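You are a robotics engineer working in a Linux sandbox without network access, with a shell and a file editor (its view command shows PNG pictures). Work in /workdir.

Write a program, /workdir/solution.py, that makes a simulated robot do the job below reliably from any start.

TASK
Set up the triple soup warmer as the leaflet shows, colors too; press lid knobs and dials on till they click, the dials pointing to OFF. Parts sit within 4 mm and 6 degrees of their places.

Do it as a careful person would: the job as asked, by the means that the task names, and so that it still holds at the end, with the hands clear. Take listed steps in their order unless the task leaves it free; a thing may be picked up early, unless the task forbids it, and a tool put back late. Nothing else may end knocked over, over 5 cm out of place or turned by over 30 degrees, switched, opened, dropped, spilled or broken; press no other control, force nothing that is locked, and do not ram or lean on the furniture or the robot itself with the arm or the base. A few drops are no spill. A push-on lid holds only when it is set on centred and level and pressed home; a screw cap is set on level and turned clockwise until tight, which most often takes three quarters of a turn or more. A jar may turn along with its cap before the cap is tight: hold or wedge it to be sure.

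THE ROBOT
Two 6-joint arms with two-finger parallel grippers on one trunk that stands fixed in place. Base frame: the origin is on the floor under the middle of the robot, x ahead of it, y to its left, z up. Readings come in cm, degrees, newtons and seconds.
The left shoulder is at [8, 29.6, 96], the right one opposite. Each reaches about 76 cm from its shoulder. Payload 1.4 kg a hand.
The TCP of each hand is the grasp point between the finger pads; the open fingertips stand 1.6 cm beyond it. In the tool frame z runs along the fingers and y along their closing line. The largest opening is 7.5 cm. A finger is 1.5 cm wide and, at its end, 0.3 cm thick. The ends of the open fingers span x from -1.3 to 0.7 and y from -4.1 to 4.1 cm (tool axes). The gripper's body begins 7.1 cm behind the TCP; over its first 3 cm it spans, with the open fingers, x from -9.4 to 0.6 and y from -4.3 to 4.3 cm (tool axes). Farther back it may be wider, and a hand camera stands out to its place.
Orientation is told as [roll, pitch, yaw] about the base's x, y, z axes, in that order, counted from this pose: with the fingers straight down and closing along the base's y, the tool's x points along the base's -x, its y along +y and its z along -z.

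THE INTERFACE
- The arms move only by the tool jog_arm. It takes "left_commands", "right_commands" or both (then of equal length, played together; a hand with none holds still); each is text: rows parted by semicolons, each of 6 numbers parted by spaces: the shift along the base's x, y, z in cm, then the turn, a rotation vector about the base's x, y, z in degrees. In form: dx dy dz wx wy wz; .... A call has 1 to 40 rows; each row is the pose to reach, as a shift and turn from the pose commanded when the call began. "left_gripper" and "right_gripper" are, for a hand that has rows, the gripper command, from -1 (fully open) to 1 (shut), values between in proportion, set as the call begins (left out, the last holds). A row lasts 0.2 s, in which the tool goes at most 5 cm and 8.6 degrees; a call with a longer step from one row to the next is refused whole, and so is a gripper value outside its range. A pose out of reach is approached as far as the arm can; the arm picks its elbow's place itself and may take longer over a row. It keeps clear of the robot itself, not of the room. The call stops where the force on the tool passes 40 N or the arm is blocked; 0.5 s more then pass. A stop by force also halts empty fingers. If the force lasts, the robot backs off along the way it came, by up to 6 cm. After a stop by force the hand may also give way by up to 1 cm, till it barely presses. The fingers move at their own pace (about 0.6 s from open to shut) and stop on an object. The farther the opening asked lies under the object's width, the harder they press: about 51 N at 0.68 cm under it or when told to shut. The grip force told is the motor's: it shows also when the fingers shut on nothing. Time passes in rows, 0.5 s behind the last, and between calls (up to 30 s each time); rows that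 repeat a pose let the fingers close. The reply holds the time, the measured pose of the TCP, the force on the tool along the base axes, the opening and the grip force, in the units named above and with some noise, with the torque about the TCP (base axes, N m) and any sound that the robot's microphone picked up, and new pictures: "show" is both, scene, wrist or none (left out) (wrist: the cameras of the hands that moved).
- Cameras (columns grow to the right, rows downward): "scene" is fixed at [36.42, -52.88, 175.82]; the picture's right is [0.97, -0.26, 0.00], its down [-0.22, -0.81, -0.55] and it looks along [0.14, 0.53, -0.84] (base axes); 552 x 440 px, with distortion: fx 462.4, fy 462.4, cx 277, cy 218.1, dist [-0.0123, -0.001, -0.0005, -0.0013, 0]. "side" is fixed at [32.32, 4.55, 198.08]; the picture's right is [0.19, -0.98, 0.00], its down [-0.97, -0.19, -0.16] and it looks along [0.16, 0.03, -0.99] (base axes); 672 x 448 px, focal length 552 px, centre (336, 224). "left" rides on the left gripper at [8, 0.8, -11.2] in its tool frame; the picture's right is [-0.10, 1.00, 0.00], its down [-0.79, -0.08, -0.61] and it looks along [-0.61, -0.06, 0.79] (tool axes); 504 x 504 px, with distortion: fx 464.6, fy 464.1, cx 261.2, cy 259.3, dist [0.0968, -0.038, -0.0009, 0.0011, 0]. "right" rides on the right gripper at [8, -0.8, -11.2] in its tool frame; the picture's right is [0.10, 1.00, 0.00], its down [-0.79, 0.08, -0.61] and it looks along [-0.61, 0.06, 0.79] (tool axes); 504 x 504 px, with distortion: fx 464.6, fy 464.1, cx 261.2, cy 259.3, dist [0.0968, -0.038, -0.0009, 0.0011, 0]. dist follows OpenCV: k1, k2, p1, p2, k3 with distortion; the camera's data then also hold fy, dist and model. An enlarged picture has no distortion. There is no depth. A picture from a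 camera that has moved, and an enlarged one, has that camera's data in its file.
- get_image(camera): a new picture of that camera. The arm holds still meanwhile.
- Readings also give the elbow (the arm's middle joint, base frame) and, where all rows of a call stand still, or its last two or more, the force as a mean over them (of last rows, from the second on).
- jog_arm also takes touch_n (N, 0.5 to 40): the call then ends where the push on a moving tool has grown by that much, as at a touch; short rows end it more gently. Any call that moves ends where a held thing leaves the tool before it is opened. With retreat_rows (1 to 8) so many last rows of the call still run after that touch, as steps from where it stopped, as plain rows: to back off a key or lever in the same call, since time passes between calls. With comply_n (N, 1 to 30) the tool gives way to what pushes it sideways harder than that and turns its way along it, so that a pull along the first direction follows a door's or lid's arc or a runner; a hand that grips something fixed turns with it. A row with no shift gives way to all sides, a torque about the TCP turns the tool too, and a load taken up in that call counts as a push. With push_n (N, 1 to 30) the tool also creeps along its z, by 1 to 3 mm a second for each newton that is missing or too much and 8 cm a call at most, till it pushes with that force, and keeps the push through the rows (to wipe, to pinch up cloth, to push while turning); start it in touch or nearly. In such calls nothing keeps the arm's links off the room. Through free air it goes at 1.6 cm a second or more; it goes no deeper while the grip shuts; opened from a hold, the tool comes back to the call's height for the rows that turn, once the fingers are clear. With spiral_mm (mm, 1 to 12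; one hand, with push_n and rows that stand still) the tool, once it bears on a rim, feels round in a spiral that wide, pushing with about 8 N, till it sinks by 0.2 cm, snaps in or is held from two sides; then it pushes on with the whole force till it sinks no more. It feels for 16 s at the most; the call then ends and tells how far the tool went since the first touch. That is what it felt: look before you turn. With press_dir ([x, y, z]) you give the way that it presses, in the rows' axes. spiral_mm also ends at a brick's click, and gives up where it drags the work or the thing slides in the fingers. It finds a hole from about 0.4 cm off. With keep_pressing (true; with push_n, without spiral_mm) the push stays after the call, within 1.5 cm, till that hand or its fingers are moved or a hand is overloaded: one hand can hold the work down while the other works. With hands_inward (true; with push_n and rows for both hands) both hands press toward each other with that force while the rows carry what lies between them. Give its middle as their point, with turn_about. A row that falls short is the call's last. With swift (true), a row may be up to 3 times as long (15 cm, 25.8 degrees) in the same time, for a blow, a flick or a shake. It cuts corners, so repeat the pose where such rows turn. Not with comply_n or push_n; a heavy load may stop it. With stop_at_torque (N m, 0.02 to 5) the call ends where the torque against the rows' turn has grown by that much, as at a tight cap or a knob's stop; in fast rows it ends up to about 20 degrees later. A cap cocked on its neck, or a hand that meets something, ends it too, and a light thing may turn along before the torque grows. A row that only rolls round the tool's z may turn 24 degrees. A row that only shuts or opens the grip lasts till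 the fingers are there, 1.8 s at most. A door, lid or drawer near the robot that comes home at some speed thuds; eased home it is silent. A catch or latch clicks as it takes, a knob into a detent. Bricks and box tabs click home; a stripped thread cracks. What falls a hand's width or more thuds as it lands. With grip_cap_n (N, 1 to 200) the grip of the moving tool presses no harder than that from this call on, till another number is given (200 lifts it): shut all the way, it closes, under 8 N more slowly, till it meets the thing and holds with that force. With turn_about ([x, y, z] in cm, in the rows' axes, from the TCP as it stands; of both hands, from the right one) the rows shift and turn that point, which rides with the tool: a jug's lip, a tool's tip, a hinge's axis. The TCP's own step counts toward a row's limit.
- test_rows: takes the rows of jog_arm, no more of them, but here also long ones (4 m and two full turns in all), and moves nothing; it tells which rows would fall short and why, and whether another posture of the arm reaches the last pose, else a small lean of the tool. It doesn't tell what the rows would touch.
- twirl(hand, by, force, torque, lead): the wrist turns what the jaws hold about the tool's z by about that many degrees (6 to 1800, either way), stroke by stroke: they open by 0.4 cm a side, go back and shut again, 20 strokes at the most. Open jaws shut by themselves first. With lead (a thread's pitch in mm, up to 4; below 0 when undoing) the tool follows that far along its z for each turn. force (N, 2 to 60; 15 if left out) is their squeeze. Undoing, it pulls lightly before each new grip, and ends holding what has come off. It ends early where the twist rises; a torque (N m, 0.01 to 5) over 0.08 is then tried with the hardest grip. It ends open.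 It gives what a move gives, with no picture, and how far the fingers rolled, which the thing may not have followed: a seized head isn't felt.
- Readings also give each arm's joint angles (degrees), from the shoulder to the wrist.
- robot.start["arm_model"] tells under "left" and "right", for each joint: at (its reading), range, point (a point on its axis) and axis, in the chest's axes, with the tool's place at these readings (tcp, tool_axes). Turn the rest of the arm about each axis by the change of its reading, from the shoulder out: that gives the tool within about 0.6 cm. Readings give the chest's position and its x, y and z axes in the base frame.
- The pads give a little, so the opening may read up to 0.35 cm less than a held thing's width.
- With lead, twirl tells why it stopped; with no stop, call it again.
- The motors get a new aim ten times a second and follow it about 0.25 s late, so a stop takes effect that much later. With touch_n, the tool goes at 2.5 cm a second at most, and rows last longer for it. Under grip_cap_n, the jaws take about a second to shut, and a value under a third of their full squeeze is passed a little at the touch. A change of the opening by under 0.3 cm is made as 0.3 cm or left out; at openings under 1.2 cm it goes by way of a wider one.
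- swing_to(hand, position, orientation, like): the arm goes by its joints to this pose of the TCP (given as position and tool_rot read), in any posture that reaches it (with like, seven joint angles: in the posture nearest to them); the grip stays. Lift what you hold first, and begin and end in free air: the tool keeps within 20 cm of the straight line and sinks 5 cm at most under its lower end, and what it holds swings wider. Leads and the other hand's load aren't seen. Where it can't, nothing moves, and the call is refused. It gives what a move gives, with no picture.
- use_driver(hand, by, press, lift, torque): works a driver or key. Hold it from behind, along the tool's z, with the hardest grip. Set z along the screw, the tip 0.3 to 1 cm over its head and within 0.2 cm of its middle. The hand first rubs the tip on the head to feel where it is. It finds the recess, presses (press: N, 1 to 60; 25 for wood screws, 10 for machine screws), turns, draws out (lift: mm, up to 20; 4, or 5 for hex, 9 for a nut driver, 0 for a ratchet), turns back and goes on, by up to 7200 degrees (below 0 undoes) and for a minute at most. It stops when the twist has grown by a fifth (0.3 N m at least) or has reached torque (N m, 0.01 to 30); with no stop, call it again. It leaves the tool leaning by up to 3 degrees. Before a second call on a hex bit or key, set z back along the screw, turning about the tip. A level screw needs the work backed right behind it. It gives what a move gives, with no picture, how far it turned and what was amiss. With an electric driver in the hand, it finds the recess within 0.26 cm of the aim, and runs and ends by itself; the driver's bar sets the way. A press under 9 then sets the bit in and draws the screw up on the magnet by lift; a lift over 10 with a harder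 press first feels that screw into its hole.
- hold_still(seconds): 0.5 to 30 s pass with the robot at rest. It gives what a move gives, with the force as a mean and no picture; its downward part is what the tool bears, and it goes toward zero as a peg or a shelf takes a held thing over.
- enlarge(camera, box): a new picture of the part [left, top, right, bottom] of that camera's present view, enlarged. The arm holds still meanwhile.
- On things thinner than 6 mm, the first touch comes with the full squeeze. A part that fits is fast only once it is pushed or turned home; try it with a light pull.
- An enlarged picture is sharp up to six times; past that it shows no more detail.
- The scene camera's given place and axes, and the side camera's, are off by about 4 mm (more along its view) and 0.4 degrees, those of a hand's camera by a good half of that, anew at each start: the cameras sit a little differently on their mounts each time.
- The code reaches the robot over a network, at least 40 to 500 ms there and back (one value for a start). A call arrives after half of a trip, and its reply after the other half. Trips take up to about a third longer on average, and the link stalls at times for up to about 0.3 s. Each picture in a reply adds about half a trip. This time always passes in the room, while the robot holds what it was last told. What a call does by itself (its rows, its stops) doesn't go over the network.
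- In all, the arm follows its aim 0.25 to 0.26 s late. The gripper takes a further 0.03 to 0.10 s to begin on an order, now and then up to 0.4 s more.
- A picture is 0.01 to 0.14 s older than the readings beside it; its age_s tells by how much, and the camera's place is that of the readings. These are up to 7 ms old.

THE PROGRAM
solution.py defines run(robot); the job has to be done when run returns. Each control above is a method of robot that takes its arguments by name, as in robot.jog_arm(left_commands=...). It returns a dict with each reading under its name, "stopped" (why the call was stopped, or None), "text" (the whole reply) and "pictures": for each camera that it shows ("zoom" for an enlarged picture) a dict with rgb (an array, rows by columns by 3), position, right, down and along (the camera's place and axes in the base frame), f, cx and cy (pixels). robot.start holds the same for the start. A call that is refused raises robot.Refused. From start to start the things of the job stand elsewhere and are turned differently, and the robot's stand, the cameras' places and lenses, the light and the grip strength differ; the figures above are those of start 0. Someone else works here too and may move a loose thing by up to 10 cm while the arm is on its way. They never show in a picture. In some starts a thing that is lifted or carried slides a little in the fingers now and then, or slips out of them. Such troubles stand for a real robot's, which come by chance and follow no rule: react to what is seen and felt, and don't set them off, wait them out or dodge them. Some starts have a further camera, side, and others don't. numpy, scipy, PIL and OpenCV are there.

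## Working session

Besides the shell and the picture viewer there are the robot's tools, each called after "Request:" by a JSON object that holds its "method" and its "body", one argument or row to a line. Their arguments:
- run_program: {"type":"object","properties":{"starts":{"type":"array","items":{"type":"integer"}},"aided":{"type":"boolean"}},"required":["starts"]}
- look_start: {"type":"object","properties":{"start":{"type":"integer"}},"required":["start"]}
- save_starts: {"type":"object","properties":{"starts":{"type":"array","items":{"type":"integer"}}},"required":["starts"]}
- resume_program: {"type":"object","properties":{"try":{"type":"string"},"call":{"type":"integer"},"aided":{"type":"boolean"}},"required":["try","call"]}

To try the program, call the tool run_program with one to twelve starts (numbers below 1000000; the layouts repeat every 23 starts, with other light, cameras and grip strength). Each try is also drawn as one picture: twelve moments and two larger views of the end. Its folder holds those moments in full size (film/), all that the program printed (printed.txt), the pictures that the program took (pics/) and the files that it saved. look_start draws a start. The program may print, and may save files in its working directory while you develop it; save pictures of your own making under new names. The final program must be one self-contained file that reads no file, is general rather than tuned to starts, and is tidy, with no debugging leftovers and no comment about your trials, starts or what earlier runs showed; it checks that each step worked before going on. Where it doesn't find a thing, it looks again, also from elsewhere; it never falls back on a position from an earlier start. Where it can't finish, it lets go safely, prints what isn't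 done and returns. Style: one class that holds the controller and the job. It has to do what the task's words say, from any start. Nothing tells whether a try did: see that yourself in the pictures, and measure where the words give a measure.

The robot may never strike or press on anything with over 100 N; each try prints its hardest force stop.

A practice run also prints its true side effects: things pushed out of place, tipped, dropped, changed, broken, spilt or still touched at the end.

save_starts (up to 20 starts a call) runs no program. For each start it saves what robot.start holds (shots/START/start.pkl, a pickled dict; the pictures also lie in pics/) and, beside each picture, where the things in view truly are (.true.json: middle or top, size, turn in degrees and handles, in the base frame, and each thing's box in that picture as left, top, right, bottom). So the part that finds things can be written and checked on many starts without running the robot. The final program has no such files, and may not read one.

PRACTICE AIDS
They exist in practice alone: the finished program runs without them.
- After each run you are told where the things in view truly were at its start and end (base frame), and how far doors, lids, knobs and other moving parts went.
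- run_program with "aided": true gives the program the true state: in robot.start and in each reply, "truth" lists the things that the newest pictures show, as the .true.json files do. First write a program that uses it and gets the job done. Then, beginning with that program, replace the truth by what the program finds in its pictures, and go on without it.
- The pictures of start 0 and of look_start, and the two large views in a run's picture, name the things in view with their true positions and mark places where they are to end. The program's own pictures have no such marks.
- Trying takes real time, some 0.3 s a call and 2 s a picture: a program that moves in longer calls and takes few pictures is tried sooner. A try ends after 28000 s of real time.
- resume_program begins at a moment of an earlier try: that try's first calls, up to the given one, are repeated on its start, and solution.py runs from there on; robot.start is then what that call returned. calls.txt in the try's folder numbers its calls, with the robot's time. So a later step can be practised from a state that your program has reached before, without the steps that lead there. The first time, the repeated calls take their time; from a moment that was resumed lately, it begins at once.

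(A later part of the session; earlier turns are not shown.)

View /workdir/v/end_a.png

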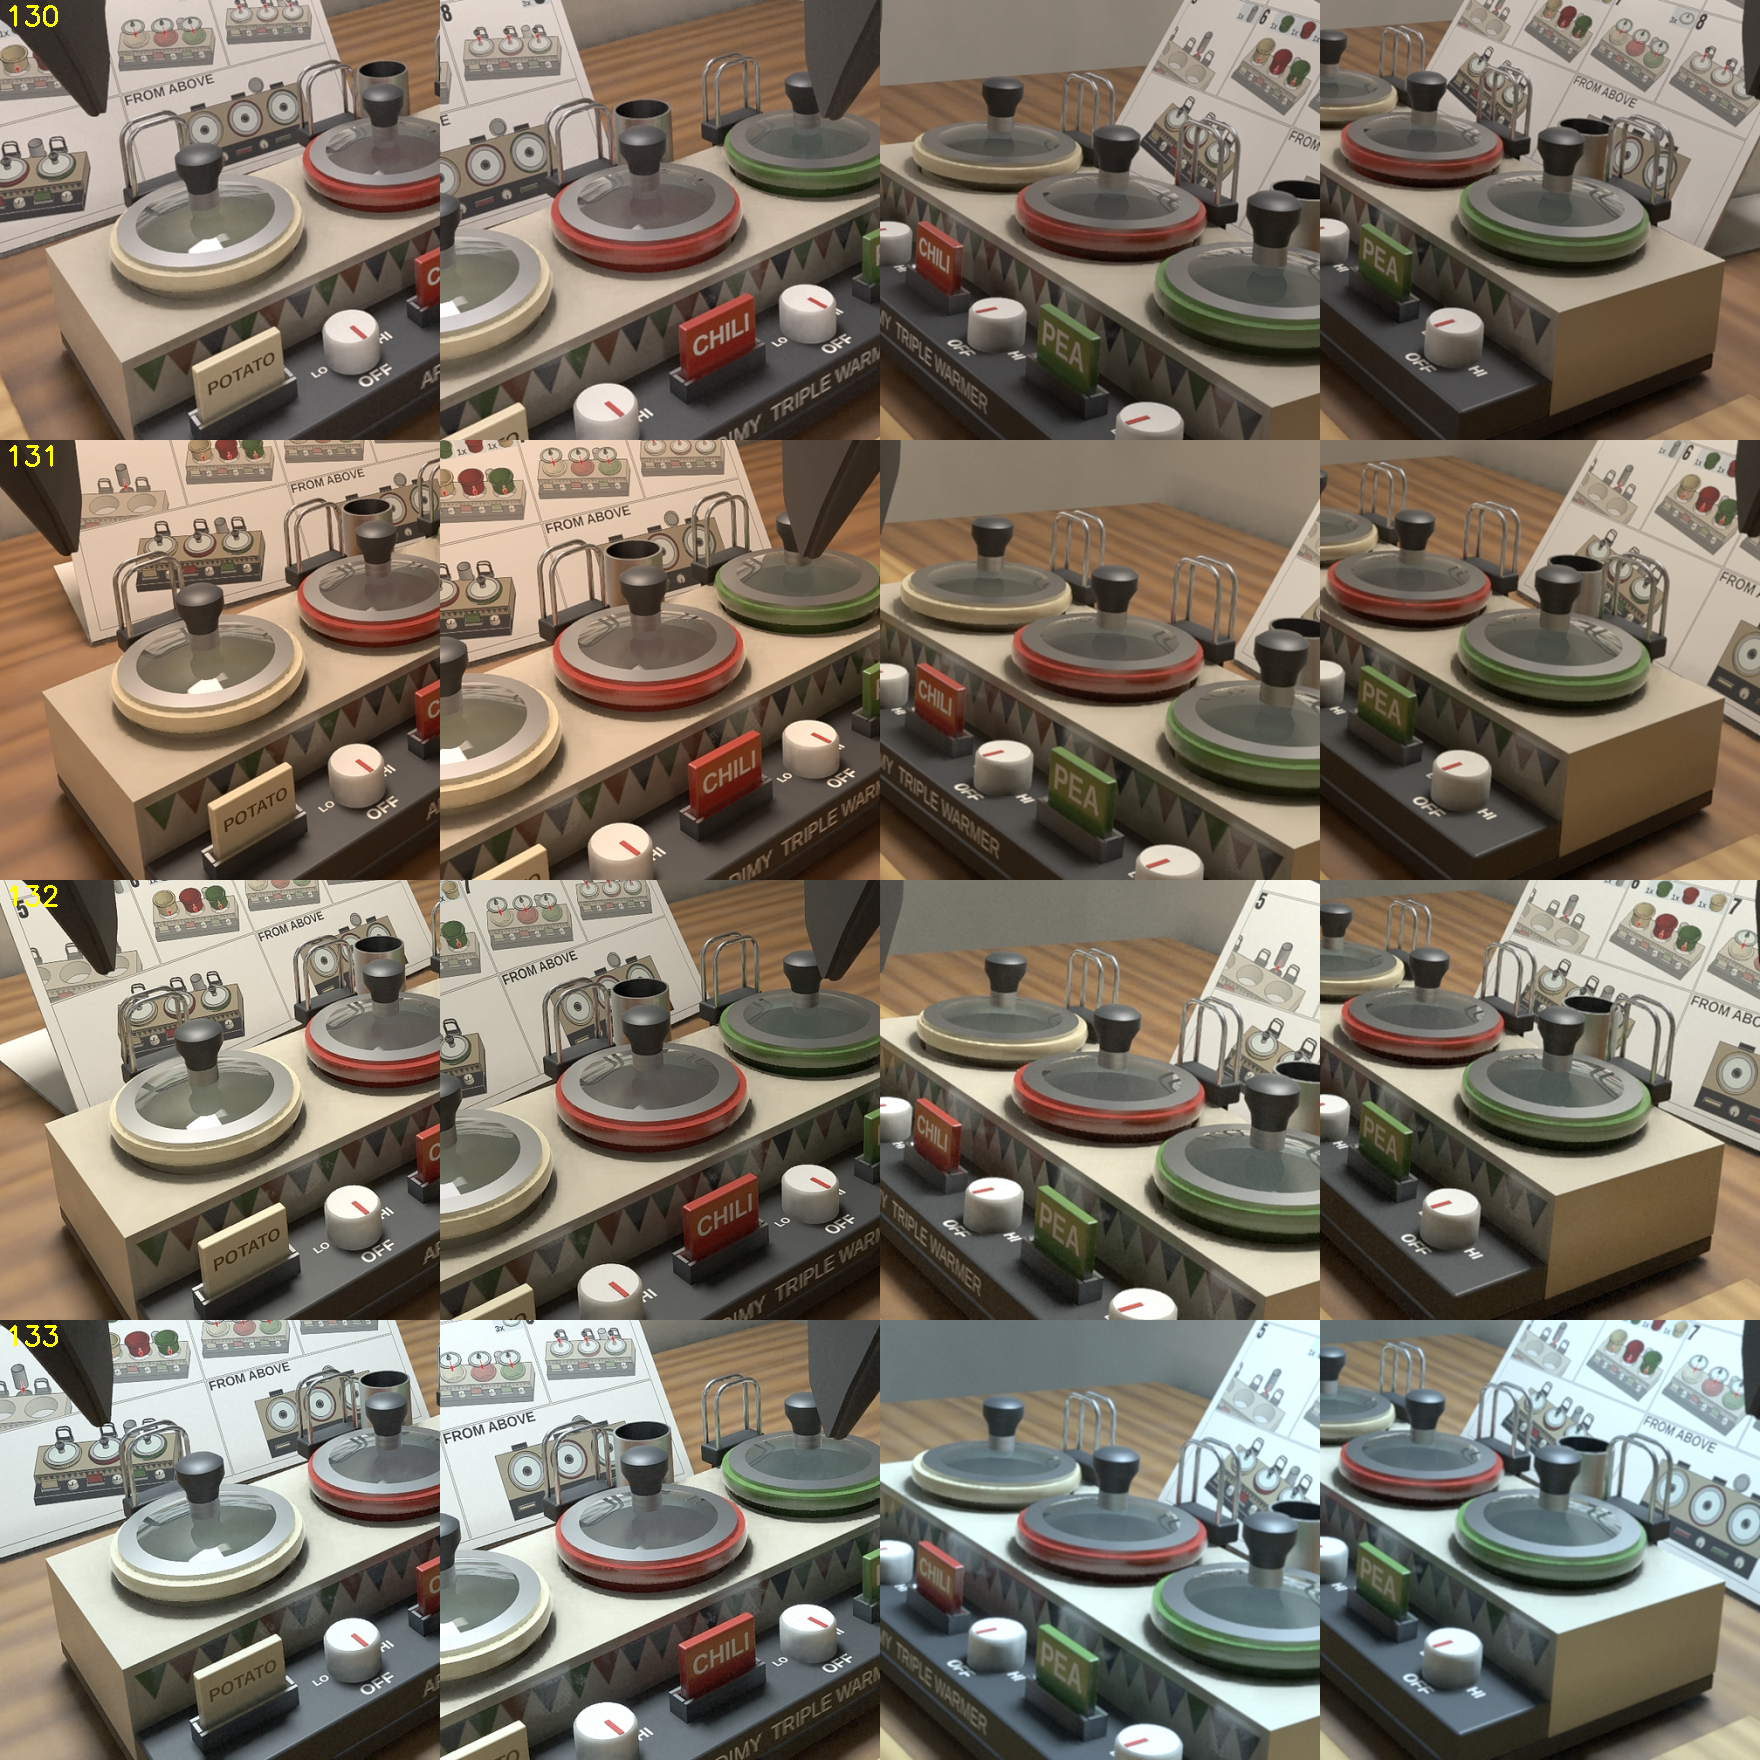

